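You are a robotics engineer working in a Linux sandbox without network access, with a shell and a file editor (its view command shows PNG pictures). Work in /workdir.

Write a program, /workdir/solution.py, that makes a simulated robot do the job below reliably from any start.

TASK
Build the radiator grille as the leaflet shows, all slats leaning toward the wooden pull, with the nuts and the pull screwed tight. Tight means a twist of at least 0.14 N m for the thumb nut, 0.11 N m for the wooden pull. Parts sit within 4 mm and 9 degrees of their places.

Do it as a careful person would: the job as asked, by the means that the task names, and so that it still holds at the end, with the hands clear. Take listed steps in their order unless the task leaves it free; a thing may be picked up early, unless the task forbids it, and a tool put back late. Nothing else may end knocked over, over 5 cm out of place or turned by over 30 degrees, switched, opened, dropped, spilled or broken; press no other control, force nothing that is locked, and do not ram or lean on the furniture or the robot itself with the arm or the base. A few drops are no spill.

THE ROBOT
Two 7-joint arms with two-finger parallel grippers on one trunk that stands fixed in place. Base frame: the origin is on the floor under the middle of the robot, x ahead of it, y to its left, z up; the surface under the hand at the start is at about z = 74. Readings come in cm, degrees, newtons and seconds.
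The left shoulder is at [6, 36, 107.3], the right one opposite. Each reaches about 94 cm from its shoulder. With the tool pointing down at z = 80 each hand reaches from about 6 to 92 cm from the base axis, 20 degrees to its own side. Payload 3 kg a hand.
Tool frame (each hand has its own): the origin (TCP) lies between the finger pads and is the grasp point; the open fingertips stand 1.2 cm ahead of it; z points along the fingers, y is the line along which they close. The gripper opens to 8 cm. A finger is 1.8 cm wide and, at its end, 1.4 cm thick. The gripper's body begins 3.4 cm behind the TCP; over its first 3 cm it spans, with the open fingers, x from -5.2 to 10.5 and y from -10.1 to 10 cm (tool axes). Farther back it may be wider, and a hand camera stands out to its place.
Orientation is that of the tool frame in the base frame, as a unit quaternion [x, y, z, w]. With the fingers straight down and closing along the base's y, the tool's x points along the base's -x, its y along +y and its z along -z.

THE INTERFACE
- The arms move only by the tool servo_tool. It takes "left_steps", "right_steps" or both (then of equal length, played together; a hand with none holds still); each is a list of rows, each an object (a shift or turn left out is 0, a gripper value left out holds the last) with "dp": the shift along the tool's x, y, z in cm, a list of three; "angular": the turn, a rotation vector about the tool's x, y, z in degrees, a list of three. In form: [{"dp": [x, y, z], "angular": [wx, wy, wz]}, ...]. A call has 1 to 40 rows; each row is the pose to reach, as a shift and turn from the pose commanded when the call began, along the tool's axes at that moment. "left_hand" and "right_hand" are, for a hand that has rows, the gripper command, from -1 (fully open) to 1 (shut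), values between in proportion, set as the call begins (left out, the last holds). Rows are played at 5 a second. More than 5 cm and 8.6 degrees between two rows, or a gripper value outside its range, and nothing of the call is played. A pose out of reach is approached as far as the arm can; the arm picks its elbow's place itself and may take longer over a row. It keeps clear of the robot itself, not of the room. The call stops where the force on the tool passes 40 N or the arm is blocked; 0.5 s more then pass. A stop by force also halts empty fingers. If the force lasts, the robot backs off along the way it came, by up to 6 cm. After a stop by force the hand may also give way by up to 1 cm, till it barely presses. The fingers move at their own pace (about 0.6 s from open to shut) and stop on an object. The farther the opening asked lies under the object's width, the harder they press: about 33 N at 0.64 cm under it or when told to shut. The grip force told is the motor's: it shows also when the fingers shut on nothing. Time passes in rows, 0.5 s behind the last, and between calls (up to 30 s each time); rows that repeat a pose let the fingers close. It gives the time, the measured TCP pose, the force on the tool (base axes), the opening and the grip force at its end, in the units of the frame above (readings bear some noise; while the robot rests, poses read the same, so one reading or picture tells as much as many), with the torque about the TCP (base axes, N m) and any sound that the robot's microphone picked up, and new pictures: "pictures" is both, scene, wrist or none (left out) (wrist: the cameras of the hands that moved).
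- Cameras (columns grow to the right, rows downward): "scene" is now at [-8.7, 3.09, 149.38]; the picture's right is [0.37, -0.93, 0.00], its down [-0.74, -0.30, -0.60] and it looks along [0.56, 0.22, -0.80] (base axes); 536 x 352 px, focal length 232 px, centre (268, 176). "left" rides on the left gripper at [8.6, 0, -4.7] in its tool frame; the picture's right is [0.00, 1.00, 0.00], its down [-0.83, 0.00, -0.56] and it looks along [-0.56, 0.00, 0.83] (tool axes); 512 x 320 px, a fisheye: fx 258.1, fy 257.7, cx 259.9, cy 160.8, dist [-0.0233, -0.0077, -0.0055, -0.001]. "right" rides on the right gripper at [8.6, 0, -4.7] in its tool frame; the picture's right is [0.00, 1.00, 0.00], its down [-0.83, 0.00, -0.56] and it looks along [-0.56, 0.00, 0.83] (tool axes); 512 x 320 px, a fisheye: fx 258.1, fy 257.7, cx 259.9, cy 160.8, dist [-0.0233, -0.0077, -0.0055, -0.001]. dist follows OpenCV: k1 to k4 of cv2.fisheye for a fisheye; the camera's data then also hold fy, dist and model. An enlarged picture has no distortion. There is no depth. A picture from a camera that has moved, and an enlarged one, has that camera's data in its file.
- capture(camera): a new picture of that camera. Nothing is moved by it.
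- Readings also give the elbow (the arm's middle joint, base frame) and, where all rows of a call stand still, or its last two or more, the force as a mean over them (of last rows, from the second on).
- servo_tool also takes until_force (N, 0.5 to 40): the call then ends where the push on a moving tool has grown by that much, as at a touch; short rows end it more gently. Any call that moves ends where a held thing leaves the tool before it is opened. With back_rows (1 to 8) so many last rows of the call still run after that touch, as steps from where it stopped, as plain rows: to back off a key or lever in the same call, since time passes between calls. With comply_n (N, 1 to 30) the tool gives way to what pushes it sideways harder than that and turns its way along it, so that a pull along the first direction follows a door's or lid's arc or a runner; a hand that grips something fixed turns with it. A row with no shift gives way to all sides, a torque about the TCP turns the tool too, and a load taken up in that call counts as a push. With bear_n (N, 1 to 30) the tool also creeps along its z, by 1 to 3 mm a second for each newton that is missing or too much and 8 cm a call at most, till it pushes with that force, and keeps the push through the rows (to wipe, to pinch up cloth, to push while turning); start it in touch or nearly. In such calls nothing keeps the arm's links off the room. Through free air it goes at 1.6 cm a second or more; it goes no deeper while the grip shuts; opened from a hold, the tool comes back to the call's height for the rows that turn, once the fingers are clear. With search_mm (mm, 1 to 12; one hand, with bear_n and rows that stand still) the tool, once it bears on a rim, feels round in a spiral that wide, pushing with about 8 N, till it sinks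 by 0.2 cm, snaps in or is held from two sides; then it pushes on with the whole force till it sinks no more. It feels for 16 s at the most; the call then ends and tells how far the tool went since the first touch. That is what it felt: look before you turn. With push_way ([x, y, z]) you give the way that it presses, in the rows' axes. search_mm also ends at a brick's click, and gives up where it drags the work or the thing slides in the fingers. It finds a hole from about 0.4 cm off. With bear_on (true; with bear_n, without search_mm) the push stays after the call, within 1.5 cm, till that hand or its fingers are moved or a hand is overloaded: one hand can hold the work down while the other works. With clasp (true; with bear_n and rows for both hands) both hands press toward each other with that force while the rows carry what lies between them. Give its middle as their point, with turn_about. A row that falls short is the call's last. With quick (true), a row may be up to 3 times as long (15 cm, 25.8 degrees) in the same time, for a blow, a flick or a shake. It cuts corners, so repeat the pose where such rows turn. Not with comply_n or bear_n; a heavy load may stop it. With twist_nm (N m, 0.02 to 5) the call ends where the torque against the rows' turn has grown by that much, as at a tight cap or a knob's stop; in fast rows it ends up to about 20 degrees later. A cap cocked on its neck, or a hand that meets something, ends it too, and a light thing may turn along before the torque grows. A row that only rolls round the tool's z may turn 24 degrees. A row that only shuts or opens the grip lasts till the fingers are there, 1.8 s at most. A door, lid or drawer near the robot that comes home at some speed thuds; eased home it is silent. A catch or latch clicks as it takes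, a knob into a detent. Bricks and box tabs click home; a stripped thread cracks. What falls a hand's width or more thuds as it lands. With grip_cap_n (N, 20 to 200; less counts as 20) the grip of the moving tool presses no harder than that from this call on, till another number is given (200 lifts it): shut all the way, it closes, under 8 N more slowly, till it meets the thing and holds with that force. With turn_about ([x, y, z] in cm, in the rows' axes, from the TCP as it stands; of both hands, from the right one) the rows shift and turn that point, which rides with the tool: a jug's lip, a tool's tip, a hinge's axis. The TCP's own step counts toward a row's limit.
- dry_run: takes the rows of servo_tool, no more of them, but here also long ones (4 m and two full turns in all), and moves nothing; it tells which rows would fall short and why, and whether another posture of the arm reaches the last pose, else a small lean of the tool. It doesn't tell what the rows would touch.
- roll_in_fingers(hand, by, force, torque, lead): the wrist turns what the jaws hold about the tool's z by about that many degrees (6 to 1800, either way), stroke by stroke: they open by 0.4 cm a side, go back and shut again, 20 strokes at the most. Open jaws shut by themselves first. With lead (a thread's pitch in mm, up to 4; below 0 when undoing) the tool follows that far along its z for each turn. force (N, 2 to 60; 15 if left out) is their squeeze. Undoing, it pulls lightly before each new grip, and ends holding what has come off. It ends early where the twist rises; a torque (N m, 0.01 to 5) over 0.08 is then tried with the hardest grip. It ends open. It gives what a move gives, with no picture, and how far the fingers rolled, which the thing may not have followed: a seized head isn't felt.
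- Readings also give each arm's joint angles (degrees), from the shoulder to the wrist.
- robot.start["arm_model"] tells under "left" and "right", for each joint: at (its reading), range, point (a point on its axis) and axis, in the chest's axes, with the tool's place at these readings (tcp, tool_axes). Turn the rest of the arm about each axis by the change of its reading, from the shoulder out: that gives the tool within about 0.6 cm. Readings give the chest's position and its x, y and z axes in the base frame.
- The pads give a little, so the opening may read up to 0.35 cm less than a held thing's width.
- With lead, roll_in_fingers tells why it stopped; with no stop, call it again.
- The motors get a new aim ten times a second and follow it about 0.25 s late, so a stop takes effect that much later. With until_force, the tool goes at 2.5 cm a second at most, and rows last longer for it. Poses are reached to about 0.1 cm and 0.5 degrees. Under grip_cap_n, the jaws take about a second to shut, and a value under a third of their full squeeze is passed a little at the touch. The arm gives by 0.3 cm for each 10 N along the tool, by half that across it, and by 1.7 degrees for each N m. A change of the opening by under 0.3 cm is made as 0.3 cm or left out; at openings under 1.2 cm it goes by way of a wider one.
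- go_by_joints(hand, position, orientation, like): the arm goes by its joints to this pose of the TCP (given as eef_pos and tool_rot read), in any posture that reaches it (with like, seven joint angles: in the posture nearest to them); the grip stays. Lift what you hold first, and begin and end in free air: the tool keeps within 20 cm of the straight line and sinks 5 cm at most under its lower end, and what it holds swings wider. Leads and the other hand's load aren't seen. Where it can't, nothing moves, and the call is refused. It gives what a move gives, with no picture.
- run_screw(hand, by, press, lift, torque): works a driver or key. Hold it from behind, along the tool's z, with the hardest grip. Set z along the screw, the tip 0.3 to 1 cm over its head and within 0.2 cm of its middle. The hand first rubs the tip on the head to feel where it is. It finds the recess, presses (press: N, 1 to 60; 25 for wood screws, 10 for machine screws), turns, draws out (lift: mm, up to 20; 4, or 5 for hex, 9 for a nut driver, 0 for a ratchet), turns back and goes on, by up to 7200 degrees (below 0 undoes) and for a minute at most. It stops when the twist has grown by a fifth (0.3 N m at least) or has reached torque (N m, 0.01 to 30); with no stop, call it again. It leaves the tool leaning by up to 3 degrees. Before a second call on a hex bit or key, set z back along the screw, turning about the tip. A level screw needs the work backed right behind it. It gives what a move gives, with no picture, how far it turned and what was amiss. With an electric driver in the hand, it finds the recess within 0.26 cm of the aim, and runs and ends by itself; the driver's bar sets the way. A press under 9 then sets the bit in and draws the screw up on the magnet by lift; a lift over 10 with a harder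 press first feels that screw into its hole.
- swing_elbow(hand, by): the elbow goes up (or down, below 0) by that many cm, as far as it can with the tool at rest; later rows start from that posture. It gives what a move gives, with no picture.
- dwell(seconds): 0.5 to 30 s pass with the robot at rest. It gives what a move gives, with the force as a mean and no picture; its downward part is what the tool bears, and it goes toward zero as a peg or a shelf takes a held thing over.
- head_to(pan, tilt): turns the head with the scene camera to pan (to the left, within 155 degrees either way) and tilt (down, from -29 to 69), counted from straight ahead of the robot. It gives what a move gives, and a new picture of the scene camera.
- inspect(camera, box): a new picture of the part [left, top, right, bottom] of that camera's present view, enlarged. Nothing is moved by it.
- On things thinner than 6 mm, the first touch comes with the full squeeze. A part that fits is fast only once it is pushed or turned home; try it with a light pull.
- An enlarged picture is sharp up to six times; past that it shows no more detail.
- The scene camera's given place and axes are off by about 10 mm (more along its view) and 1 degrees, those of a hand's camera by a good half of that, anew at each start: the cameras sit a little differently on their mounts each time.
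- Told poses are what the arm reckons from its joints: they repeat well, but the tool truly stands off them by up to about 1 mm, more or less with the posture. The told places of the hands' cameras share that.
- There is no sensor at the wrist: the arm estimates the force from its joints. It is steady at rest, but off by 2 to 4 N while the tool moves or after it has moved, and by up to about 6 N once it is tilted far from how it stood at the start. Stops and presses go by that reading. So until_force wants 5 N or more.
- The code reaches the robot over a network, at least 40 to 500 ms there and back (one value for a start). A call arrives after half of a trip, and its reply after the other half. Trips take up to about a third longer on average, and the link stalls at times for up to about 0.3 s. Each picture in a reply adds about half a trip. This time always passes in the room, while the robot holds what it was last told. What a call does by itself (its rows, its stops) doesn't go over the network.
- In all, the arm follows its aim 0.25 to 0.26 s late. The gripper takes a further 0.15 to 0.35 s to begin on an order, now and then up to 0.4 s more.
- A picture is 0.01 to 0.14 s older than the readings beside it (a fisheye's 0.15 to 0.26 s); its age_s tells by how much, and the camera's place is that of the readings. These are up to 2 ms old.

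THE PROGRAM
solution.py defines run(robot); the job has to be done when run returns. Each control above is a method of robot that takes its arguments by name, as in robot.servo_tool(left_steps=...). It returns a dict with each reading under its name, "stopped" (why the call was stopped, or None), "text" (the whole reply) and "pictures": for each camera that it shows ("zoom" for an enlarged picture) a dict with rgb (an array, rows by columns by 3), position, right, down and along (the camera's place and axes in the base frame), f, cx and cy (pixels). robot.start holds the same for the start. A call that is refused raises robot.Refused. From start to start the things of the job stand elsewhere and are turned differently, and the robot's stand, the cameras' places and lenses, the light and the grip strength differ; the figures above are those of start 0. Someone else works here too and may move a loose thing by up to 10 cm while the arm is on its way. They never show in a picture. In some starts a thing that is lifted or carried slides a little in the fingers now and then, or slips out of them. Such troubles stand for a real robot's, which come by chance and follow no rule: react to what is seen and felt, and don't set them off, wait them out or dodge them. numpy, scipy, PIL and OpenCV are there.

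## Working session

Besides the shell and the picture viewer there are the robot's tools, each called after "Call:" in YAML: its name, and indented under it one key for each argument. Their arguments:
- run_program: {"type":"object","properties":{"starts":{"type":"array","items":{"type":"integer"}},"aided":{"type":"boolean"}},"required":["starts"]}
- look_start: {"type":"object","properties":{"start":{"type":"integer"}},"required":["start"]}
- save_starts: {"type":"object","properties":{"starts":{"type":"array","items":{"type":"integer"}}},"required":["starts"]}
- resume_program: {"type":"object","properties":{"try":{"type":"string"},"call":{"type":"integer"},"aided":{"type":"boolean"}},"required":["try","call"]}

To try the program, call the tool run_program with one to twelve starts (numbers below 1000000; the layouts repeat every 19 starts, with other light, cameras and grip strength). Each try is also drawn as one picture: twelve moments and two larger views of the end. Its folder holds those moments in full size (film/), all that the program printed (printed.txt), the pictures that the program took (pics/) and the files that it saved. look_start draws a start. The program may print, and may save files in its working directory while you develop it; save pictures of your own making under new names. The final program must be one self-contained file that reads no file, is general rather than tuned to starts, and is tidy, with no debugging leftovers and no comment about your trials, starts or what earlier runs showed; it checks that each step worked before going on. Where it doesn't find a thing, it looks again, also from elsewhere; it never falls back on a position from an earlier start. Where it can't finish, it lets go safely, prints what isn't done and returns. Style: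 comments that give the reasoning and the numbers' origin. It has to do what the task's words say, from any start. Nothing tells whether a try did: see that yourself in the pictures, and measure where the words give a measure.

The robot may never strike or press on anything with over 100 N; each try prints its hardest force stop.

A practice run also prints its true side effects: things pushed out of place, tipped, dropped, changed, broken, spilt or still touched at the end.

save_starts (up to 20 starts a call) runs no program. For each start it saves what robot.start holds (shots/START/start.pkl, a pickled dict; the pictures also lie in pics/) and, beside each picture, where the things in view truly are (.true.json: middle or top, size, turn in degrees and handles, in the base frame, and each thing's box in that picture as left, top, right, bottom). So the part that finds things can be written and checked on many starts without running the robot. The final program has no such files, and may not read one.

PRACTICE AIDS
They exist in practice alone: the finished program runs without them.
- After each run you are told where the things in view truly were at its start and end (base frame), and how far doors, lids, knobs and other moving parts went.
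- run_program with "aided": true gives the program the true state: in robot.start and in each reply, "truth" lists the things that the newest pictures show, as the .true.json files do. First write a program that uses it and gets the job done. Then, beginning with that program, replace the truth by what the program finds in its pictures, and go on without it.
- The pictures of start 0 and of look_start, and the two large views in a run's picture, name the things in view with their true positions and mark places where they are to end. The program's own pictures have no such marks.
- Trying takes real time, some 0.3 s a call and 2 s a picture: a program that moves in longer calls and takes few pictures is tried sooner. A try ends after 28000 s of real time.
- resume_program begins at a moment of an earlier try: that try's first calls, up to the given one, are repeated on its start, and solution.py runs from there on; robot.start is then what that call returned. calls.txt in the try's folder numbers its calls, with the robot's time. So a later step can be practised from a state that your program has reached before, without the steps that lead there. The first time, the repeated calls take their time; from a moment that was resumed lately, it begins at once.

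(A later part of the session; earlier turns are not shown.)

```bash
cd /workdir/dev; cat src/27_hunt.py src/30_arm.py
```

```text
# ----------------------------------------------------------------------------------------------
# Finding a part that has fallen, and may lie any way up on anything
# ----------------------------------------------------------------------------------------------

BARS = ("rail", "strip", "slat")
HEAP = 7.5  # no fallen part reaches higher over the bench
# True sightings of a fallen part score above this, false ones below. Straight edges are everywhere.
FOUND = {"rail": 0.42, "strip": 0.42, "slat": 0.42, "nut": 0.3, "pull": 0.26}


class Clues:
    """One view laid out on the bench round a site, with the edges in it that no known thing accounts for."""

    WAYS = 12  # the directions that edges are sorted into

    def __init__(self, view, known, site, reach):
        self.view, self.plan = view, Map([view], TABLE + 2, around(site, reach), cell=0.1)
        plan = self.plan
        self.open = cv2.erode(plan.seen.astype(np.uint8), np.ones((7, 7))) > 0
        shades = np.log(cv2.GaussianBlur(plan.colours, (0, 0), 0.5) + 30)  # the 30 keeps grain in the dark down
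        dx, dy = (cv2.Sobel(shades, -1, *order) / 8 for order in ((1, 0), (0, 1)))
        doubled = ((dx + 1j * dy) ** 2).sum(2)  # with its angle doubled, a gradient adds to its opposite
        doubled = cv2.blur(doubled.real, (3, 3)) + 1j * cv2.blur(doubled.imag, (3, 3))
        strength, across = np.sqrt(np.abs(doubled)), np.angle(doubled) / 2
        rows, columns = np.indices(strength.shape, np.float32)
        edge = self.open & (strength > 0.035)
        for side in (-1, 1):
            edge &= strength >= cv2.remap(strength, columns + side * np.cos(across), rows + side * np.sin(across), 1)
        self.angle = (np.degrees(across) + 90) % 180
        drawn = np.zeros((self.WAYS, *edge.shape), np.uint8)
        for thing in known:
            edges = Edges(view, thing, [other for other in known if other is not thing])
            ends = [plan.cells(thing.pose.at(edges.points + step * edges.tangents)) for step in (-0.35, 0.35)]
            for a, b, way in zip(*ends, self.way_of(ends[1] - ends[0])):
                for k in (-1, 0, 1):
                    cv2.line(drawn[(way + k) % self.WAYS], a.round().astype(int), b.round().astype(int), 1, 3)
        ways = np.round(self.angle / 180 * self.WAYS).astype(int) % self.WAYS
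        printed = plan.cover([thing for thing in known if thing.name == "leaflet"], 0.5)
        self.fresh = edge & (np.take_along_axis(drawn, ways[None], 0)[0] == 0) & ~printed
        # What a model's edge earns in each cell, by its direction. An edge that is accounted for may be shared.
        self.worth = np.zeros(drawn.shape, np.float32)
        for way in range(self.WAYS):
            alike = np.abs(wrap(self.angle - way * 180 / self.WAYS, 180)) < 17
            for pixels, worth in (self.fresh, 1.0), (edge, 0.5):
                distance = cv2.distanceTransform((~(pixels & alike)).astype(np.uint8), cv2.DIST_L2, 3) * plan.cell
                self.worth[way] = np.maximum(self.worth[way], worth / (1 + (distance / 0.15) ** 2))
        self.worth[:, ~self.open] = 0.3

    def way_of(self, steps):
        return np.round(np.arctan2(steps[..., 1], steps[..., 0]) / np.pi * self.WAYS).astype(int) % self.WAYS

    def index(self, points):
        """Rows and columns for points in space; those beyond the map get its rim, which counts as unseen."""
        column, row = np.moveaxis(self.plan.cells(points).round().clip(0, np.array(self.open.shape[::-1]) - 1), -1, 0)
        return row.astype(int), column.astype(int)

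    def support(self, points, tangents):
        """How well the picture bears out edges through these points."""
        way = self.way_of(self.plan.cells(points + 0.1 * tangents) - self.plan.cells(points))
        return self.worth[(way, *self.index(points))]

    def lines(self, count):
        """The longest fresh straight edges, each as points along it in the map's plane."""
        points, angles = self.plan.points[self.fresh], self.angle[self.fresh]
        normals = np.array([turn(Z, angle)[:, 1] for angle in range(180)])
        offsets = (points - points.mean(0)) @ normals.T if len(points) else np.zeros((0, 180))
        alike = np.abs(wrap(angles[:, None] - np.arange(180), 180)) < 6
        for _ in range(count):
            votes = np.histogram2d(np.nonzero(alike)[1], offsets[alike], (np.arange(181), np.arange(-50, 50, 0.1)))[0]
            votes = uniform_filter1d(votes, 2)
            if votes.max() < 15:  # the votes of an edge 3 cm long
                break
            angle, place = np.unravel_index(votes.argmax(), votes.shape)
            on = alike[:, angle] & (np.abs(offsets[:, angle] + 50 - 0.1 * place) < 0.15)
            alike[on] = False
            middle, along = points[on].mean(0), np.linalg.svd(points[on] - points[on].mean(0), full_matrices=False)[2][0]
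            yield middle + np.outer(np.percentile((points[on] - middle) @ along, np.linspace(12, 88, 8)), along)


def bar_guesses(name, clues):
    """Poses for a bar such that one of its long edges is one of the fresh lines, and all views show the others."""
    low, high = SHAPES[name].bounds
    _, width, height = (high - low) / 2
    section = np.array([(width, height), (-width, height), (-width, -height), (width, -height)])
    guesses = []
    for clue in clues[:3]:
        eye = clue.plan.eye
        for line in clue.lines(12):
            # The line's two ends are somewhere on their rays; the bar is rolled about it by any angle.
            heights = np.array([(a, b) for a, b in product(np.arange(0, HEAP, 0.2), repeat=2)
                                if abs(a - b) < 0.4 * np.linalg.norm(line[0] - line[-1])]) + TABLE
            ends = eye + (line[[0, -1]] - eye) * ((eye[2] - heights) / (eye[2] - line[0, 2]))[..., None]
            along = unit(ends[:, 1] - ends[:, 0])
            shares = np.linalg.norm(line - line[0], axis=1) / np.linalg.norm(line[-1] - line[0])
            samples = ends[:, :1] + shares[:, None] * (ends[:, 1:] - ends[:, :1])
            worth = sum(other.support(samples, along[:, None]).mean(1) for other in clues)
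            keep = np.argsort(-worth)[:40]
            samples, along = samples[keep], along[keep]
            side = unit(np.cross(Z, along))
            level = np.stack([along, side, np.cross(along, side)], -1)
            options = []
            for roll, first in product(range(0, 180, 10), range(4)):
                R = level @ turn(X, roll)
                edges = samples[:, None] + ((section - section[first]) @ R[..., 1:].swapaxes(1, 2))[:, :, None]
                total, count = 0, 0
                for other in clues:
                    facing = ((other.plan.eye - edges[:, :, 4]) @ R[..., 1:] * section > 0).any(-1)
                    total += (other.support(edges, along[:, None, None]).mean(2) * facing).sum(1)
                    count += facing.sum(1)
                worth = total / count - (edges[..., 2].min((1, 2)) < TABLE - 0.3)
                k = worth.argmax()
                options.append((-worth[k], Pose(edges[k].mean((0, 1)), R[k])))
            guesses.append(least(options))
    # A rail shows which way up and round it lies only by its slots.
    turns = list(product((0, 180), repeat=2)) if name == "rail" else [(0, 0)]
    shifts = np.outer(np.arange(-0.9, 0.9, 0.01) * high[0], X)
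    return [(pose.turned(X, a).turned(Z, b).moved(z=-height), shifts @ pose.R.T)
            for _, pose in sorted(guesses, key=lambda guess: guess[0])[:16] for a, b in turns]


def round_guesses(name, clues):
    """Poses for a nut or the pull where all views show its colour and fresh edges."""
    ground = clues[0].plan.points[::4, ::4] * (1, 1, 0)
    points = ground + (TABLE + np.arange(0.7, HEAP, 0.4))[:, None, None, None] * Z
    worth = 0
    for clue in clues:
        colour, edges = (cv2.GaussianBlur(layer.astype(np.float32), (0, 0), spread / clue.plan.cell)
                         for layer, spread in ((clue.plan.like(name), 0.5), (clue.fresh, 0.9)))
        worth += np.where(clue.open, np.sqrt(colour * np.minimum(edges / 0.1, 1)), 0.25)[clue.index(points)]
    peaks = np.argwhere(worth >= maximum_filter(worth, 7))
    spots = points[tuple(peaks[np.argsort(-worth[tuple(peaks.T)])[:4]].T)]
    tips = [(0, 0), *product((30, 60), range(0, 360, 45)), *product([90], range(0, 180, 20))] if name == "nut" else [
        (0, 0), (180, 0), *product((55, 90 - PULL_SLOPE, 120), range(0, 360, 24))]
    shifts = np.array(list(product(np.arange(-1, 1.1, 0.2), repeat=3)))
    return [(flat(*spot, yaw).turned(Y, tip).moved(z=-SHAPES[name].bounds[1][2] / 2), shifts)
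            for spot in spots for tip, yaw in tips]


def squared(thing):
    """The nearest rotation at which a part lies plainly on a face; a bar may still slope along its length."""
    R = thing.pose.R
    if thing.name in BARS:
        return R @ turn(X, -wrap(np.degrees(np.arctan2(R[2, 1], R[2, 2])), 90))
    tip = np.degrees(np.arccos(R[2, 2].clip(-1, 1)))
    tip = min((0, 90 - PULL_SLOPE * (thing.name == "pull"), 180), key=lambda plain: abs(plain - tip))
    return turn(Z, heading(R[:, 2])) @ turn(Y, tip)


def settled(thing):
    """The pose in which a part comes to rest when it is let go like this just over the bench."""
    pose = Pose(thing.middle, squared(thing)).moved(*-thing.shape.middle)
    return pose.shifted((TABLE - pose.at(thing.shape.skin)[:, 2].min()) * Z)


def polish(views, thing, known):
    """Fits a fallen part closely, and returns its share."""
    centre = thing.shape.middle
    middle, R = thing.pose.at(centre), thing.pose.R
    rotations = [squared(thing), R, *(R @ turn(X, roll) for roll in (-15, 15) if thing.name in BARS)]
    guesses = [Pose(middle, R).moved(*-centre) for R in rotations]
    share = best_fit(views, thing, guesses, FREE / 2, known, Pose(middle))
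    plain = Pose(thing.pose.at(centre), squared(thing)).moved(*-centre)
    # Pictures tell the roll to about 10 degrees, and a part seldom leans by less.
    if plain.R[:, 2] @ thing.pose.R[:, 2] > np.cos(np.radians(14)):
        thing.pose, spread = plain, np.array([1, 1, 1, 0, 0.1 * (thing.name in BARS), 0.1])
        fit(views, [Group([thing], spread, flat(*plain.at(centre), plain.yaw))], known)
    over_bench = thing.skin[:, 2].min() - TABLE
    if abs(over_bench) < 0.3:  # the bench's height is known better than the pictures tell it
        thing.pose = thing.pose.shifted(-over_bench * Z)
    return share


def coincide(a, b):
    """Whether two things are of one kind and mostly in one place."""
    return a.name == b.name and np.median(box_distance(b.pose.local(a.spine), *b.shape.bounds)) < 0


def impossible(thing, known):
    """Whether a sighting is that of a known part, or runs through the bench or through known things."""
    depths = -np.min([other.distance(thing.spine) for other in known], 0)
    return (any(coincide(thing, other) for other in known)
            or thing.skin[:, 2].min() < TABLE - 0.5 or np.count_nonzero(depths > 0.35) > 2)


def patch_round(thing):
    """The middle and the reach of the patch of bench on which a part is sought."""
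    return np.r_[thing.middle[:2], TABLE + 2], 23 if thing.name in ("rail", "strip") else 17


def fallen(lost, views, known):
    """The surest sighting of a part that may or may not still be where it was."""
    name, (site, reach) = lost.name, patch_round(lost)
    clues = [Clues(view, known, site, reach + 5) for view in views]
    trials = [(-np.inf, part(name, lost.pose))]
    for pose, shifts in (bar_guesses if name in BARS else round_guesses)(name, clues):
        thing, worth = part(name, pose), 0
        for clue in clues:
            edges = Edges(clue.view, thing, [], whole=True)
            some = slice(None, None, len(edges.points) // 90 + 1)
            worth += clue.support(pose.at(edges.points[some]) + shifts[:, None], edges.tangents[some] @ pose.R.T).mean(1)
        worth -= 9 * (pose.at(np.vstack(thing.shape.corners))[:, 2].min() + shifts[:, 2] < TABLE - 0.4)
        trials.append((-worth.max(), part(name, pose.shifted(shifts[worth.argmax()]))))
    found, tried = [], [thing for thing in known if thing.name == name]
    for w, thing in sorted(trials, key=lambda trial: trial[0]):
        # Two trials in one place allow for a wrong guess at the way round.
        if len(found) == 7 or sum(coincide(thing, other) for other in tried) > 1 + (name not in ("slat", "strip")):
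            continue
        tried.append(part(name, thing.pose))
        share = polish(views, thing, known)
        all_edges = [Edges(view, thing, known) for view in views]
        worth = np.concatenate([[0], *(clue.support(thing.pose.at(edges.points), edges.tangents @ thing.pose.R.T)
                                       for clue, edges in zip(clues, all_edges))]).mean()
        shown = [clue.plan.cover([thing], -0.15) & clue.open for clue in clues]
        colour = np.concatenate([[0], *(clue.plan.like(name)[mask] for clue, mask in zip(clues, shown))]).mean()
        thing.dbg = np.array([-w / len(clues), share, worth, colour])  #DBG
        thing.sureness = share * worth * colour ** 0.5 * (not impossible(thing, known))
        found.append(thing)
    fallen.found = found  #DBG
    return max(found, key=lambda thing: thing.sureness)

# ----------------------------------------------------------------------------------------------
# Kinematics. The robot keeps its arms off itself but not off the room, so postures are chosen here.
# ----------------------------------------------------------------------------------------------

def spins(axis, degrees):
    """Rotation matrices about one axis for an array of angles."""
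    K, angles = np.cross(np.eye(3), axis), np.radians(degrees)[..., None, None]
    return np.eye(3) + np.sin(angles) * K + (1 - np.cos(angles)) * (K @ K)


def apply(R, v):
    return np.einsum("...ij,...j->...i", R, v)


def angle_about(axis, a, b):
    """The turn about an axis that carries a round to b."""
    return np.degrees(np.arctan2(np.cross(a, b) @ axis, (a * b).sum(-1) - (a @ axis) * (b @ axis)))


def two_turns(outer, inner, a, b, branch):
    """The turns about two axes at right angles that carry a to b; NaN where there are none."""
    on_outer, on_inner = b @ outer, a @ inner
    across = branch * np.sqrt((b * b).sum(-1) - on_outer ** 2 - on_inner ** 2)
    between = np.outer(on_outer, outer) + np.outer(on_inner, inner) + np.outer(across, np.cross(outer, inner))
    return angle_about(outer, between, b), angle_about(inner, a, between)


class Chain:
    """An arm's joints, from robot.start["arm_model"]."""

    # Balls that cover the hand, in the tool's axes: fingers, both ends of the body, camera, flange.
    HAND = np.array([(0, 3, -1.5, 3.5), (0, -3, -1.5, 3.5), (-1, 6.5, -7, 5), (-1, -6.5, -7, 5),
                     (8.6, 0, -5.5, 2.7), (0, 0, -13.5, 6.5)])
    RADII = np.r_[7, 7, 7, 7, 6.5, 6.5, 6.5, 6.5, 5, 5, 6, HAND[:, 3]]
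    ARM, ELBOW = slice(0, 11), slice(3, 8)  # which of the balls cover what

    def __init__(self, start, side):
        model, chest = start["arm_model"][side], np.array(start["chest position"])
        self.rest, self.limits = np.array(model["at"], float), np.array(model["range"], float)
        self.points, self.axes = model["point"] + chest, unit(np.array(model["axis"], float))
        self.tool = Pose(model["tcp"] + chest, Rotation.from_matrix(np.transpose(model["tool_axes"])).as_matrix())
        self.inward = -1 if side == "left" else 1
        self.roll_sense = np.sign(self.axes[6] @ self.tool.R[:, 2])  # the arms mirror each other

    def forward(self, joints):
        """For rows of joint angles: the tool's position and rotation, and the balls that cover the arm."""
        R, p, points, axes = np.tile(np.eye(3), (len(joints), 1, 1)), np.zeros((len(joints), 3)), [], []
        for point, axis, angles in zip(self.points, self.axes, (joints - self.rest).T):
            points.append(R @ point + p)
            axes.append(R @ axis)
            R = R @ spins(axis, angles)
            p = points[-1] - R @ point
        p, R = R @ self.tool.p + p, R @ self.tool.R
        shoulder, upper, elbow, wrist = points[1:5]
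        back = axes[4] * np.sign(((elbow - wrist) * axes[4]).sum(1, keepdims=True))
        bulge = wrist + 8 * self.inward * axes[5]  # the forearm passes the wrist on the robot's side
        balls = [shoulder + 6.5 * axes[1], shoulder - 6.5 * axes[1], (shoulder + upper) / 2, upper,
                 elbow + 6 * axes[3], elbow - 6 * axes[3], wrist + 36 * back, wrist + 25 * back, bulge + 12 * back,
                 bulge, wrist, *(p + R @ ball for ball in self.HAND[:, :3])]
        return p, R, np.stack(balls, 1)

    @np.errstate(invalid="ignore")
    def postures(self, pose, margin=5):
        """All postures for a pose. With the last joint sampled, the other six follow in closed form."""
        axes, shoulder, elbow, wrist = self.axes, self.points[0], self.points[3], self.points[4]
        grids = np.meshgrid(np.arange(*self.limits[6], 2.0), (-1, 1), (-1, 1), (-1, 1))
        last, bend, wrist_branch, shoulder_branch = (grid.ravel() for grid in grids)
        whole, undo = pose @ self.tool.inverse(), spins(axes[6], self.rest[6] - last)
        R = whole.R @ undo  # what the first six joints have to do together
        reach = whole.at(undo @ (wrist - self.points[6]) + self.points[6]) - shoulder
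        lower, upper = wrist - elbow, shoulder - elbow
        cosine = (lower @ lower + upper @ upper - (reach ** 2).sum(1)) / 2 / np.sqrt((lower @ lower) * (upper @ upper))
        q4 = angle_about(axes[3], lower, upper) + bend * np.degrees(np.arccos(cosine))
        q5, q6 = two_turns(axes[4], axes[5], -apply(R.transpose(0, 2, 1), reach), spins(axes[3], -q4) @ upper - lower,
                           wrist_branch)
        R = R @ spins(axes[5], -q6) @ spins(axes[4], -q5) @ spins(axes[3], -q4)
        q1, q2 = two_turns(axes[0], axes[1], axes[2], R @ axes[2], shoulder_branch)
        q3 = angle_about(axes[2], axes[3], spins(axes[1], -q2) @ spins(axes[0], -q1) @ R @ axes[3])
        middle = self.limits.mean(1)
        joints = wrap(np.c_[q1, q2, q3, q4, q5, q6, last - self.rest[6]] + self.rest - middle) + middle
        return joints[self.margins(joints).min(1) > margin]

    def margins(self, joints):
        return np.minimum(joints - self.limits[:, 0], self.limits[:, 1] - joints)
```

```bash
cd /workdir/dev; cat src/35_body.py
```

```text
# ----------------------------------------------------------------------------------------------
# Moving the arms and taking pictures
# ----------------------------------------------------------------------------------------------

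class Trouble(Exception):
    """A step didn't work out; the message says what was seen or felt."""


class Refusal(Trouble):
    """The robot wouldn't carry out a call, and nothing has moved."""


TIP = 1.2          # the fingertips stand this far ahead of the TCP
PALM = 3.4         # the gripper's body begins this far behind it
CARRY = 88.0       # at this height of the TCP, hand and load pass well over everything on the bench
TOUCH = 7.0        # N; the force reading is off by up to 4 N while the tool moves
BENCH_TOP = TABLE + STUD_TOP  # nothing of the kit stands higher
# The head, and the columns that carry the arms.
TRUNK = Balls([(-14, 0, 150), (-14, 0, 125), *((6, y, z) for y in (-36, 36) for z in (80, 94, 107))],
              [17, 15, 9, 9, 9, 9, 9, 9])


class Room:
    """What stands round the bench. Till the bench's edges have been seen, the room is taken to be tight."""

    def __init__(self):
        self.left, self.front = 59.0, 25.0
        self.leaflets = []

    def gaps(self, centres, radii):
        # A wall runs along the bench's left edge; short of the bench, a window frame stands 8 cm out of it.
        x, y = centres[..., 0], centres[..., 1]
        gaps = np.minimum(self.left - y, np.hypot((x - self.front + 20).clip(0), (self.left - 8 - y).clip(0)))
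        for leaflet in self.leaflets:
            gaps = np.minimum(gaps, leaflet.distance(centres))
        return gaps - radii


def above(pose):
    """The pose drawn back along the tool's z to the carrying height."""
    return pose.moved(z=(CARRY - pose.p[2]) / pose.R[2, 2])


def hand_shape(opening):
    """What the hand hides from its own camera."""
    shape = Shape()
    shape.block((-3.2, 3.2), (-10, 10), (-9, -PALM))
    for side in (-1, 1):
        sections = ((TIP + 0.05, -0.05, 1.5), (-0.9, -0.05, 1.9), (-PALM, 0.6, 2.9))
        shape.solid([(x, side * (opening / 2 + y), z) for z, *ys in sections for y in ys for x in (-1.05, 1.05)])
    return shape


class Arm:
    def __init__(self, body, side):
        self.body, self.side = body, side
        self.sign = 1 if side == "left" else -1
        self.chain = Chain(body.robot.start, side)
        self.mount = Mount(0.7, 0.7)  # the description gives a good half of 10 mm and 1 degree
        self.note(body.robot.start)
        self.aim = self.pose          # the pose last commanded, from which servo rows count
        self.told_camera = self.pose.inverse() @ View(body.robot.start["pictures"][side], self.mount).told
        self.load = self.grip = None  # the thing in the fingers, and how it was taken
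        self.hold = Pose()            # its pose in the tool's axes, as last seen
        # High up before its own shoulder, the arm is out of the way of the other arm and the head's camera.
        self.home = Pose((48, 36 * self.sign, 124), DOWN)
        postures = self.chain.postures(self.home)
        self.at_home = self.balls(postures[np.abs(postures[:, [0, 2, 4, 6]]).sum(1).argmin()])

    def note(self, reply):
        readings = {key[len(self.side) + 1:]: value for key, value in reply.items() if key.startswith(self.side)}
        self.pose = Pose(readings["eef_pos"], Rotation.from_quat(readings["tool_rot"]).as_matrix())
        self.joints = np.array(readings["joint angles"], float)
        self.opening, self.force = readings["grip_width"], np.array(readings["contact_force"])

    @property
    def other(self):
        return self.body.right if self is self.body.left else self.body.left

    def cover(self, joints):
        """For rows of joint angles, the centres and radii of balls that cover the arm and its load."""
        p, R, centres = self.chain.forward(joints)
        if self.load is None:
            return centres, Chain.RADII
        line = self.hold.at(self.load.shape.along(np.linspace(-0.5, 0.5, 9)))
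        return np.concatenate([centres, p[:, None] + line @ R.transpose(0, 2, 1)], 1), np.r_[Chain.RADII, [2] * 9]

    def balls(self, joints=None):
        (centres,), radii = self.cover((self.joints if joints is None else joints)[None])
        return Balls(centres, radii)

    def gaps(self, joints, travelling=False):
        """For rows of joint angles, the least distance from the arm and its load to anything else."""
        centres, radii = self.cover(joints)
        centres, radii = centres[:, 2:], radii[2:]  # the shoulder's two balls stay where they are
        hand = Chain.ARM.stop - 2
        other = self.other.balls() if travelling else self.other.at_home
        gaps = np.minimum(self.body.room.gaps(centres, radii), other.gaps(centres, radii))
        gaps[:, 2:] = np.minimum(gaps[:, 2:], TRUNK.gaps(centres[:, 2:], radii[2:]))
        # Down at the work, the hand's own way is checked part by part (Bench.clearance).
        high = slice(None if travelling else hand)
        gaps[:, high] = np.minimum(gaps[:, high], (centres[..., 2] - radii - BENCH_TOP)[:, high])
        return gaps[:, high].min(1) if travelling else np.minimum(gaps[:, high].min(1), gaps[:, hand:].min(1) + 3)

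    def plan(self, poses, start=None):
        """The best posture for the first of some poses that the tool is to pass on straight lines, and its cost."""
        later, later_costs = None, None
        for pose in reversed(poses):
            joints = self.chain.postures(pose)
            if not len(joints):
                return None, np.inf
            # Near a joint's end the servo swings the elbow about on its own, so ends are shunned;
            # an upright elbow and a plain wrist keep the arm out of the cameras' way.
            gaps = self.gaps(joints)
            costs = (((20 - self.chain.margins(joints)).clip(0) / 8) ** 2).sum(1) + ((6 - gaps).clip(0) / 2) ** 2
            costs += (joints[:, 2] / 60) ** 2 + (joints[:, 4] / 90) ** 2 + np.where(gaps < 0.5, np.inf, 0)
            if later is not None:
                costs += (later_costs + ((joints[:, None] - later) ** 2).sum(2) / 40 ** 2).min(1)
            later, later_costs = joints, costs
        costs = costs / len(poses) + (0 if start is None else np.linalg.norm(joints - start, axis=1) / 150)
        return joints[costs.argmin()], costs.min()

    def route(self, goal):
        """The postures to pass on the way to the goal posture: go_by_joints turns all joints evenly."""
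        def leg_gaps(a, b):
            path = a[:, None] + np.linspace(0, 1, 16)[:, None] * (b - a)[:, None]
            gaps = self.gaps(path.reshape(-1, 7), travelling=True).reshape(len(path), -1)
            # go_by_joints itself wants the tool within 20 cm of the straight line and sinking 5 cm at most.
            p = self.chain.forward(path.reshape(-1, 7))[0].reshape(len(path), -1, 3)
            swing = np.linalg.norm(p - np.linspace(p[:, 0], p[:, -1], 16, axis=1), axis=2).max(1)
            sink = np.minimum(p[:, 0, 2], p[:, -1, 2]) - p[:, :, 2].min(1)
            return np.where((swing < 17) & (sink < 4), gaps.min(1), -np.inf)

        start, goal = self.joints[None], goal[None]
        wanted = min(2.0, self.gaps(np.vstack([start, goal]), travelling=True).min() - 0.3)
        if leg_gaps(start, goal)[0] >= wanted:
            return []
        random = np.random.default_rng(0)
        for scatter in (10, 20, 35):
            vias = start + (goal - start) * random.uniform(0.2, 0.8, (150, 1)) + random.normal(0, scatter, (150, 7))
            vias = vias[self.chain.margins(vias).min(1) > 5]
            vias = vias[np.minimum(leg_gaps(np.repeat(start, len(vias), 0), vias), leg_gaps(vias, goal)) >= wanted]
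            if len(vias):
                lengths = np.linalg.norm(vias - start, axis=1) + np.linalg.norm(vias - goal, axis=1)
                return [vias[lengths.argmin()]]
        raise Trouble(f"the {self.side} arm finds no free way")

    def travel(self, pose, *then):
        """Goes by the joints to a pose in free air, in a posture that also suits the poses that follow."""
        self.rise()
        goal, cost = self.plan([pose, *then], self.joints)
        if cost == np.inf:
            raise Trouble(f"the {self.side} hand can't reach {pose.p.round()}")
        vias = self.route(goal)
        self.body.trace(self.side, "travel", pose.p, "cost", cost, np.array([*vias, goal]).round())  #DBG
        for via in vias:
            self.go(via)
        self.go(goal, pose)

    def go(self, joints, pose=None, halvings=2):
        """One leg of a route. If the robot finds no way, the leg is halved; a short piece can go by the servo."""
        if pose is None:
            (p,), (R,), _ = self.chain.forward(joints[None])
            pose = Pose(p, R)
        try:
            reply = self.body.call("go_by_joints", hand=self.side, position=pose.p.tolist(), like=joints.tolist(),
                                   orientation=Rotation.from_matrix(pose.R).as_quat().tolist())
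        except Refusal:
            log("   refused", halvings, self.joints, joints)  #DBG
            if not halvings:
                return self.slide(pose)
            self.go((self.joints + joints) / 2, None, halvings - 1)
            return self.go(joints, pose, halvings - 1)
        self.aim = self.pose if reply["stopped"] else pose
        if reply["stopped"]:
            raise Trouble(reply["stopped"])

    def servo(self, poses, opening=None, **options):
        """Plays poses as servo rows. Returns why the call was stopped, or None."""
        steps = [self.aim.step_to(pose) for pose in poses]
        options[self.side + "_steps"] = [{"dp": s[:3].tolist(), "angular": np.degrees(s[3:]).tolist()} for s in steps]
        if opening is not None:
            options[self.side + "_hand"] = float(1 - opening / 4)
        start, way = self.aim, steps[-1][:3]
        reply = self.body.call("servo_tool", **options)
        fell_short = "approached as far" in reply["text"]
        self.aim = self.pose if reply["stopped"] or fell_short else poses[-1]
        if "on the row's line" in reply["text"]:  # after a touch, the robot's own aim stays on the line it was given
            self.aim = start.stepped(steps[-1] * (start.local(self.pose.p) @ way) / (way @ way + 1e-9))
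        self.body.trace("   servo", len(poses), self.pose.p, "err", self.pose.p - poses[-1].p, np.degrees(poses[-1].step_to(self.pose)[3:]), "F", self.force, "w", self.opening, reply[self.side + "_gripper_force"])  #DBG
        return reply["stopped"] or ("out of reach" if fell_short else None)

    def line(self, goal, pace):
        """Rows along a straight line that start and end gently, with at most pace cm or 6 degrees between two."""
        distance, angle = self.aim.apart(goal)
        count = int(np.clip(np.ceil(np.pi / 2 * max(distance / pace, angle / 6)), 2, 38))
        step = self.aim.step_to(goal)
        return [self.aim.stepped(step * (1 - np.cos(np.pi * (k + 1) / count)) / 2) for k in range(count)]

    def slide(self, goal, pace=3.0, **options):
        """A straight move through what should be free air."""
        stopped = self.servo(self.line(goal, pace), **options)
        if stopped:
            raise Trouble(stopped)

    def feel(self, goal, force, pace=0.4):
        """A slow straight move that ends at a touch. Returns how many cm short of the goal it ended."""
        self.servo(self.line(goal, pace), until_force=force)
        return self.pose.apart(goal)[0]

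    def reach(self, goal):
        """Goes in close between things, and tells whether it got there. A touch counts when it comes twice."""
        return any(self.feel(goal, TOUCH) < 0.3 for _ in range(2))

    def roll(self, degrees, advance=0.0, **options):
        """Turns the tool about its z by under half a turn, at the 24 degrees a row that a pure roll may take."""
        count = int(abs(degrees) / 23.5) + 1
        shares = np.arange(1, count + 1) / count
        stopped = self.servo([self.aim.turned(Z, degrees * s).moved(z=advance * s) for s in shares], **options)
        self.body.trace("   roll", round(degrees), self.joints)  #DBG
        if stopped:
            raise Trouble(stopped)
        # Stroke by stroke, the servo may work the elbow sideways.
        if self.body.room.gaps(self.balls().centres[Chain.ELBOW], Chain.RADII[Chain.ELBOW]).min() < 1:
            raise Trouble(f"the {self.side} elbow has come close to the wall")

    def roll_to(self, goal):
        """Rolls back to a pose on the tool's axis, against the way of tightening even after more than half a turn."""
        between = self.aim.inverse() @ goal
        degrees = wrap(between.yaw + 90) - 90
        parts = int(abs(degrees) / 178) + 1
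        for _ in range(parts):
            self.roll(degrees / parts, between.p[2] / parts)

    def set_opening(self, opening):
        """A stop by force halts the fingers too, so then they are told once more."""
        stopped = self.servo([self.aim], opening) and self.servo([self.aim], opening)
        if stopped:
            raise Trouble(stopped)

    def rise(self):
        """Back out to where the arm may travel."""
        if self.aim.p[2] < CARRY - 2.5:
            self.slide(above(self.aim))

    def park(self):
        if self.aim.apart(self.home)[0] > 1:
            self.travel(self.home)

    def viewpoint(self, target, distance, yaw, pitch):
        """A pose from which the camera looks at a point, as near the wished yaw and pitch as the arm reaches."""
        camera = self.told_camera @ self.mount.pose
        choices = []
        for more_yaw, more_pitch in product((0, -20, 20, -45, 45), (0, -15, 15, -30)):
            R = turn(Z, yaw + more_yaw) @ turn(Y, pitch + more_pitch) @ DOWN
            pose = Pose(target - R @ camera.at((0, 0, distance)), R)
            pose.p[2] = max(pose.p[2], CARRY)
            choices.append((self.plan([pose])[1] + (abs(more_yaw) + abs(more_pitch)) / 15, pose))
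            if choices[-1][0] < 1.5:
                break
        return least(choices)[1]

    def look(self, points=None):
        """A picture from the hand's camera; with points, enlarged round them."""
        self.body.settle()
        hands = [Thing("hand", hand_shape(arm.opening), arm.pose) for arm in self.body.arms]
        balls = self.other.balls()
        forearm = Balls(balls.centres[Chain.ARM], balls.radii[Chain.ARM])
        return self.body.picture(self.side, self.mount, [*hands, forearm], points)


class Body:
    """The robot as a whole. Every reply brings both arms' readings up to date."""

    def __init__(self, robot):
        self.robot, self.room = robot, Room()
        self.arms = self.left, self.right = Arm(self, "left"), Arm(self, "right")
        self.mount = Mount(1.2, 1.2)  # the head's camera is off by about 10 mm and 1 degree
        self.whole = {name: View(picture, Mount(0, 0)) for name, picture in robot.start["pictures"].items()}
        self.still = True

    def trace(self, *a):  #DBG
        with open("trace.txt", "a") as f: print(round(getattr(self, "clock", 0)), *a, file=f)  #DBG
    def call(self, name, **arguments):
        self.calls = getattr(self, "calls", 0) + 1  #DBG
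        try:
            reply = getattr(self.robot, name)(**arguments)
        except self.robot.Refused as refusal:
            raise Refusal(f"{name} was refused: {refusal}") from None
        for arm in self.arms:
            arm.note(reply)
            if "commanded pose is now the measured" in reply["text"]:
                arm.aim = arm.pose
            if arm.load is not None:
                arm.load.pose = arm.pose @ arm.hold
        self.still = name == "dwell"
        notes = [l for l in reply["text"].splitlines() if not l.startswith(("left_", "right_", "clock", "chest", "head", "stops so", "left joints", "right joints"))]  #DBG
        self.clock = reply["clock"]  #DBG
        if notes: log("   [%s %.0fs]" % (name, reply["clock"]), " | ".join(notes)[:230])  #DBG
        if "left the tool" in (reply["stopped"] or ""):
            raise Trouble("a part has slipped out of the fingers")
        return reply

    def settle(self):
        """A move returns while the arm still creeps by half a millimetre, and pictures are a quarter second old."""
        if not self.still:
            self.call("dwell", seconds=0.5)

    def picture(self, camera, mount, blockers, points):
        self.calls = getattr(self, "calls", 0) + 1  #DBG
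        if points is None:
            return View(self.robot.capture(camera=camera)["pictures"][camera], mount, blockers)
        whole = self.whole[camera]
        if camera != "scene":
            arm = getattr(self, camera)
            whole.told = arm.pose @ arm.told_camera
        whole.mount = mount
        size = np.array(whole.rgb.shape[1::-1])
        pixels = whole.project(np.asarray(points, float)).clip(0, size)
        half = np.maximum(np.ptp(pixels, axis=0) / 2 + 2, size / 12)  # sharp up to six times
        middle = (pixels.min(0) + pixels.max(0)) / 2
        box = np.r_[(middle - half).clip(0, size), (middle + half).clip(0, size)].round().astype(int)
        return View(self.robot.inspect(camera=camera, box=box.tolist())["pictures"]["zoom"], mount, blockers)

    def aim_head(self, pan, tilt):
        self.whole["scene"] = View(self.call("head_to", pan=pan, tilt=tilt)["pictures"]["scene"], self.mount)

    def look(self, points):
        """An enlarged picture of some points from the head's camera."""
        self.settle()
        return self.picture("scene", self.mount, [arm.balls() for arm in self.arms], points)
```

```bash
cd /workdir/dev; cat src/40_bench.py
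```

```text
# ----------------------------------------------------------------------------------------------
# What lies where
# ----------------------------------------------------------------------------------------------

AREA = ((18, -40), (92, 78))   # the part of the bench that is searched: about what the arms can reach
MIDDLE = np.array([48, 0, TABLE])  # both hands reach here with ease
KIT = {"strip": 2, "rail": 2, "slat": SLOTS, "pull": 1, "nut": 4}
MATCH = 0.55                   # a shape in its true place finds well over this share of its edges
CLUTTER_TOP = 3.5              # the other things on the bench (tea boxes, card) are no higher
# The hands' cameras look at these places for what the head can't see, behind a shoulder or behind a part.
LOOKOUTS = {"left": [(36, 54), (62, 52), (68, 30), (42, 26)], "right": [(68, 4), (68, -22), (42, -24), (42, 0)]}


def corners_of(things, margin=0.0):
    """The corners of the things' bounding boxes."""
    boxes = [(thing.pose, thing.shape.bounds[0] - margin, thing.shape.bounds[1] + margin) for thing in things]
    return np.vstack([pose.at(list(product(*zip(low, high)))) for pose, low, high in boxes])


def in_a_row(slats):
    """The largest set of these slats that stands side by side."""
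    rows = [[other for other in slats if abs(wrap(other.pose.yaw - slat.pose.yaw, 180)) < 6
             and abs(slat.pose.local(other.pose.p)[0]) < 3] for slat in slats]
    return max(rows, key=len, default=[])


def hand_boxes(opening):
    """Boxes round the hand in the tool's axes, drawn out backward along the way in; measured in pictures of it."""
    boxes = [((-2.3, -10.1, -30), (2.3, 10.1, -PALM)), ((-3.3, -10.5, -30), (3.3, 10.5, -8)),  # the body
             ((-5.2, -1.9, -30), (0, 1.9, -4.8)), ((6.7, -1.6, -30), (10.5, 1.6, -4))]         # a block, the camera
    for front, thickness in ((TIP, 1.45), (0.2, 1.7), (-0.9, 2.3)):
        boxes += [((-0.9, opening / 2, -30), (0.9, opening / 2 + thickness, front)),
                  ((-0.9, -opening / 2 - thickness, -30), (0.9, -opening / 2, front))]
    return np.array(boxes)


class Bench:
    def __init__(self, body):
        self.body = body
        self.frame = None
        self.loose, self.fitted = [], []      # the parts that wait, and those in the grille
        self.holders = []                     # the slats' rack and the strips' stand
        self.clutter = np.zeros((0, 3))       # points on whatever else stands on the bench

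    @property
    def things(self):
        return [self.frame, *self.fitted, *self.loose, *self.body.room.leaflets, *self.holders]

    def others(self, *these):
        return [thing for thing in self.things if thing not in these]

    def waiting(self, name):
        return [thing for thing in self.loose if thing.name == name]

    def uppermost(self, name):
        """The waiting parts of a kind; if some lie on the frame or on other parts, those alone."""
        def in_the_way(thing):
            lowered = part(name, thing.pose.shifted(-1.2 * Z))
            return overlap(thing, self.frame) or any(
                other.middle[2] < thing.middle[2] - 0.5 and overlap(lowered, other) for other in self.loose)

        return list(filter(in_the_way, self.waiting(name))) or self.waiting(name)

    def missing(self):
        """How many parts of each kind aren't accounted for."""
        counts = {name: count - sum(thing.name == name for thing in self.things) for name, count in KIT.items()}
        return {name: count for name, count in counts.items() if count > 0}

    def grille(self, *more):
        """The frame with what is in it, to be fitted to pictures as one: it slides on the bench at a light push.

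        Slats and strips have too much play in their places to tell where it is.
        """
        rails = [thing for thing in self.fitted if thing.name == "rail"]
        return Group([self.frame, *rails], ON_TABLE, riders=[*self.fitted, *more])

    def overview(self):
        """The bench from the head, in four enlarged parts, with both arms out of the way."""
        for arm in self.body.arms:
            arm.park()
        return [self.body.look(list(product(xs, ys, (TABLE, TABLE + 3))))
                for xs in ((16, 56), (52, 94)) for ys in ((-40, 21), (17, 80))]

    def get_bearings(self, pan, tilt):
        """Finds the frame and the room, learns on the frame how the three cameras truly sit, and finds the kit."""
        body = self.body
        for arm in body.right, body.left:
            arm.park()
        body.aim_head(pan, tilt)
        views = self.overview()
        self.frame = self.sight_frame(views, AREA)
        self.map_room(views)
        self.calibrate(body.left)
        self.calibrate(body.right)
        views = self.overview()
        align(views[:1], [self.sight_frame(views, AREA).pose], Group([self.frame], FIXED + 1e-6))
        share, = fit(views, [Group([self.frame], FIXED)], mounts=[body.mount], reaches=ROUGH)
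        log("scene share", share, body.mount.pose.p, np.degrees(Pose().step_to(body.mount.pose)[3:]))  #DBG
        if share < 0.7:
            raise Trouble("the head's camera and the hands' don't agree on the frame")
        self.map_room(views)
        self.take_stock(views)

    def sight_frame(self, views, area):
        """The frame as these views show it, turned the same way round as it was last seen."""
        found = sightings("frame", views, area, [], 1)
        if not found:
            raise Trouble("the frame isn't to be seen")
        frame, = found
        if self.frame is not None and abs(wrap(frame.pose.yaw - self.frame.pose.yaw)) > 90:
            frame.pose = frame.pose.turned(Z, 180)
        return frame

    def map_room(self, views):
        views, room = [self.body.whole["scene"], *views], self.body.room
        room.front, room.left = bench_edges(views, ((10, -40), (92, 90)))
        room.leaflets = find_leaflets(views)
        log("room", room.front, room.left, [(l.pose.p[:2], round(l.pose.yaw)) for l in room.leaflets])  #DBG

    def calibrate(self, arm):
        """Only with the right mount do views from different sides put the frame in one place."""
        frame, views, poses = self.frame, [], []
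        frame.pose = flat(*frame.pose.p[:2], TABLE, frame.pose.yaw)
        outward = heading(frame.pose.p - arm.chain.points[0])
        for swing, pitch, along in ((0, 20, 0), (-55, 10, 4), (-25, 0, -5), (25, 25, 5), (60, 10, -4)):
            with suppress(Trouble):  # three good views are enough
                arm.travel(arm.viewpoint(frame.pose.at((along, 0, FRAME_BED)), 27, outward + swing, pitch))
                view = arm.look(corners_of([frame], 2))
                poses.append(self.sight_frame([view], around(frame.pose.p, 40)).pose)
                views.append(view)
        if len(views) < 3:
            raise Trouble(f"the {arm.side} camera doesn't see the frame")
        align(views, poses, Group([frame], ON_TABLE + 1e-6))
        share, = fit(views, [Group([frame], ON_TABLE)], mounts=[arm.mount], reaches=ROUGH)
        log(arm.side, len(views), "share", share, "mount", arm.mount.pose.p, np.degrees(Pose().step_to(arm.mount.pose)[3:]), "frame", frame.pose.p, frame.pose.yaw)  #DBG
        if share < 0.7:
            raise Trouble(f"the {arm.side} camera's views of the frame don't agree")
        # The pull's stud is grey; at the other end the same spot shows red wood.
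        spots = [frame.pose.at([(end * PULL_STUD_X, 0, FRAME_BED + z) for z in (0.2, 0.4, 0.6)]) for end in (1, -1)]
        redness = [np.median([tint(view.colours(view.project(spot)[None]))[..., 1] for view in views
                              if view.sees(spot).all()]) for spot in spots]
        log("stud redness", np.array(redness))  #DBG
        if redness[0] > redness[1]:
            frame.pose = frame.pose.turned(Z, 180)
        arm.park()

    def find_grille(self, views):
        """It is where it was, or else at one of the red-brown outlines of its size round there."""
        grille, before = self.grille(), self.frame.pose
        plan = Map(views, TABLE + 2, around(before.p, 36))
        outlines = plan.rectangles(37, 20, cv2.dilate(plan.like("frame"), np.ones((45, 45))), plan.bare, 3)
        # An outline may be some 4 cm off, which is more than the fit makes up for among so many like edges.
        guesses = [flat(x, y, TABLE, yaw).moved(along, across) for _, x, y, yaw in outlines
                   for along, across in product((0, -3.5, 3.5), (0, -2, 2))]
        results = [(-0.65, Pose(before.p))]
        for guess in [before, *guesses]:
            grille.put(flat(*guess.p, wrap(guess.yaw - before.yaw, 180)))
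            share, = fit(views, [grille], self.fitted, reaches=WIDE)
            log("survey: grille", share, self.frame.pose.p, self.frame.pose.yaw)  #DBG
            if share > 0.78:
                return
            results.append((-share, grille.pose))
        grille.put(least(results)[1])
        if least(results) is results[0]:
            raise Trouble("the frame isn't to be seen")

    def take_stock(self, views):
        """Finds the parts as they are laid out: in the head's views, then with the hands' cameras."""
        self.find_missing(views, AREA)
        for arm in self.body.arms:
            for x, y in LOOKOUTS[arm.side]:
                if self.missing():
                    target = np.array([x, y, TABLE])
                    arm.travel(arm.viewpoint(target, 28, heading(target - arm.chain.points[0]), 20))
                    self.find_missing([arm.look()], around(target, 26))
            arm.park()
        for name, holder in ("strip", "stand"), ("slat", "rack"):
            poses = [thing.pose for thing in self.waiting(name)]
            if len(poses) > 1 and all(known.name != holder for known in self.holders):
                x, y, _ = np.mean([pose.p for pose in poses], 0)
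                self.holders.append(part(holder, flat(x, y, TABLE, poses[0].yaw)))
        self.map_clutter(views)

    def find_missing(self, views, area):
        """Each kind found explains away a part of the picture, so the large parts come first."""
        for name, count in self.missing().items():
            found = sightings(name, views, area, self.things, count + 2 * (name == "slat"))
            if name == "slat":  # other pale edges can pass for a slat, but they don't stand in the rack's row
                row = in_a_row(self.waiting(name) + found)
                found = [slat for slat in found if slat in row]
            self.loose += found[:count]
            log(name, [(t.pose.p[:2].round(1).tolist(), round(t.pose.yaw), round(float(t.sureness), 2)) for t in found])  #DBG

    def map_clutter(self, views):
        plan = Map(views, TABLE, AREA)
        strange = plan.seen & ~plan.bare & ~plan.cover(self.things, 1.5)
        strange = cv2.morphologyEx(strange.astype(np.uint8), cv2.MORPH_OPEN, np.ones((7, 7))) > 0
        points = plan.points[::3, ::3][strange[::3, ::3]]
        self.clutter = points[points[:, 0] > self.body.room.front + 1] + CLUTTER_TOP * Z

    def survey(self, thing):
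        """After a mishap with a part: where is everything now? Returns the close views of where that part was."""
        views = self.overview()
        self.find_grille(views)
        # What was known stays, unless the pictures show it gone.
        gone = [other for other in self.loose if not overlap(other, self.frame) and fit(
            views, [Group([part(other.name, other.pose)], ON_TABLE / 10)], self.others(other), unseen=1)[0] < MATCH]
        log("survey: gone", [(t.name, t.middle.round()) for t in gone])  #DBG
        self.forget(*gone)
        close_views = self.seek(thing)
        self.find_missing(views, AREA)
        # The head's pictures don't tell a part that is lying askew, nor one on the frame.
        for other in [*gone, part(thing.name, self.frame.pose)]:
            if other.name in self.missing() and other not in self.loose:
                self.seek(other)
        self.map_clutter(views)
        return close_views

    def forget(self, *things):
        self.loose = [thing for thing in self.loose if thing not in things]

    def look_round(self, thing):
        """Close views of the patch round a part: from straight above, from both sides and from the robot's side."""
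        site, reach = patch_round(thing)
        arm, views = min(self.body.arms, key=lambda arm: np.linalg.norm(arm.home.p - site)), []
        arm.other.park()
        for swing, pitch in (0, 32), (-55, 5), (55, 5), (0, -10):
            with suppress(Trouble):  # some of them may be out of reach
                arm.travel(arm.viewpoint(site, 1.5 * reach, heading(site - arm.chain.points[0]) + swing, pitch))
                across = (arm.pose @ arm.told_camera).R.T[:2]
                views.append(arm.look(site + reach * np.vstack([across, -across])))
        return views

    def seek(self, thing):
        """Finds anew how a part lies near where it was last, and how its neighbours do. Returns the views."""
        (site, reach), views, lost = patch_round(thing), self.look_round(thing), [thing]
        if len(views) < 2:
            return views
        self.forget(thing)
        for other in self.frame, *self.holders, *self.loose:
            if np.linalg.norm(other.skin - site, axis=1).min() > reach - 5:
                continue
            if other is self.frame:
                fit(views, [self.grille()], self.things, reaches=ROUGH)
            elif not self.refit(views, other, ON_TABLE / 3, 0.5):
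                lost += [other] if other in self.loose else []
        self.forget(*lost)
        self.seeks = getattr(self, "seeks", 0) + 1; dump(self, "k%d.pkl" % self.seeks); pickle.dump(dict(name=thing.name, site=site, reach=reach, was=(thing.pose.p, thing.pose.R), side=[a.side for a in self.body.arms if a.mount is views[0].mount][0], views=[(v.rgb.astype(np.uint8), v.told.p, v.told.R, v.focal, v.centre) for v in views]), open("v%d.pkl" % self.seeks, "wb"))  #DBG
        for thing in lost:
            if thing.name in self.missing():
                self.hunt(thing, views, site)
        return views

    def hunt(self, thing, views, site):
        """Counts a lost part among the loose ones again, if the views of a site show it."""
        found, enough = fallen(thing, views, self.things), FOUND[thing.name]
        log("seek", self.seeks, thing.name, "from", thing.middle, "found", found.middle, "up", found.pose.R[2], found.dbg, "sure", found.sureness)  #DBG
        # A part at the pictures' rim, or one that was still rolling, is worth a look of its own.
        if found.sureness > 0.6 * enough and (found.sureness < enough or np.linalg.norm(found.middle - site) > 8):
            views = self.look_round(found)
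            found = fallen(found, views, self.things) if len(views) > 1 else found
            log("  again", found.middle, "up", found.pose.R[2], found.dbg, "sure", found.sureness)  #DBG
        if found.sureness > enough:
            thing.pose = found.pose
            self.loose.append(thing)

    def refit(self, views, thing, spread, doubt):
        """Fits a thing that should be within doubt cm of where it was seen. Returns whether it is there."""
        before = thing.pose
        guesses = [before.shifted((x, y, 0)) for x, y in product((0, -doubt, doubt), repeat=2)]
        share = best_fit(views, thing, guesses, spread, self.others(thing))
        log("  sight", thing.name, share, thing.pose.p, thing.pose.yaw, "moved", np.array(before.apart(thing.pose)))  #DBG
        if share < MATCH:
            thing.pose = before
        return share >= MATCH

    def search(self, name):
        """Goes over the whole bench for a part that has got away."""
        for x, y in sorted(product((34, 55, 76), range(-30, 55, 21)), key=lambda at: np.hypot(at[0] - 45, at[1] - 15)):
            self.seek(part(name, flat(x, y, TABLE)))
            if self.waiting(name):
                return
        raise Trouble(f"no {name} is to be seen")

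    def clearance(self, pose, opening, ignore=()):
        """The least distance from the hand at a pose, and on its way in along its z, to anything on the bench."""
        points = pose.local(np.vstack([self.clutter, *(thing.skin for thing in self.others(*ignore))]))
        points = points[np.abs(points[:, :2]).max(1) < 14]
        boxes = hand_boxes(opening)
        gaps = [box_distance(points, low, high).min(initial=3) for low, high in boxes]
        outline = pose.at([corner for low, high in boxes for corner in product(*zip(low, high))])
        # The bench's height is known better than anything on it, so the hand may come nearer to it.
        return min(*gaps, 3 * (outline[:, 2].min() - TABLE), self.body.room.gaps(outline, 0).min())

    def room_round(self, thing, floor):
        """A function that tells how near points are to other things, as far as those reach higher than a floor."""
        points = np.vstack([self.clutter, self.clutter - 2.5 * Z, *(other.skin for other in self.others(thing))])
        tree, room = KDTree(points[points[:, 2] > floor]), self.body.room
        return lambda at: min(tree.query(at)[0].min(), room.gaps(at, 0).min(), at[:, 0].min() - room.front)

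    def free_spots(self, thing, rest):
        """Poses for a thing on bare bench, with room for the fingers; those within both arms' reach come first."""
        room_at = self.room_round(thing, 0)
        places = sorted(product(range(26, 72, 2), range(-30, 48, 2)), key=lambda at: np.linalg.norm(at - MIDDLE[:2]))
        for place, yaw in product(places, range(0, 360, 15)):
            pose = flat(*place, TABLE, yaw) @ rest
            spine = pose.at(thing.shape.spine)
            if room_at(spine) > 3.3 and box_distance(self.frame.pose.local(spine), *self.frame.shape.bounds).min() > 0:
                yield pose

    def way_out(self, thing):
        """A shift of 8 cm at most along the bench that takes a part into the open, and toward the middle."""
        room_at = self.room_round(thing, thing.skin[:, 2].min() + 0.3)  # what is lower than that bears it
        choices, now = [], min(room_at(thing.spine), 2.0)
        # Where the gripper's body is when it pinches a bar near either end: a wall or a leaflet may be in its way.
        across = np.linspace(-10.5, 10.5, 11)[:, None] * turn(Z, thing.pose.yaw)[:, 1] * (thing.name in BARS)
        bodies = thing.spine[[2, -3], None] + across + PALM * Z
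        for yaw in range(0, 360, 10):
            rubs = 0
            for length in range(2, 30):
                way = length * turn(Z, yaw)[:, 0]
                room, body_room = room_at(thing.spine + way), self.body.room.gaps(bodies + way, 0).min(1).max()
                rubs, remote = max(rubs, now - room), np.linalg.norm(thing.middle + way - MIDDLE)
                cost = 10 * rubs - min(room, 4) + 15 * (body_room < 3.5) + 0.2 * remote + 0.15 * length
                choices.append((cost, way * min(1, 8 / length)))
        return least(choices)[1]
```

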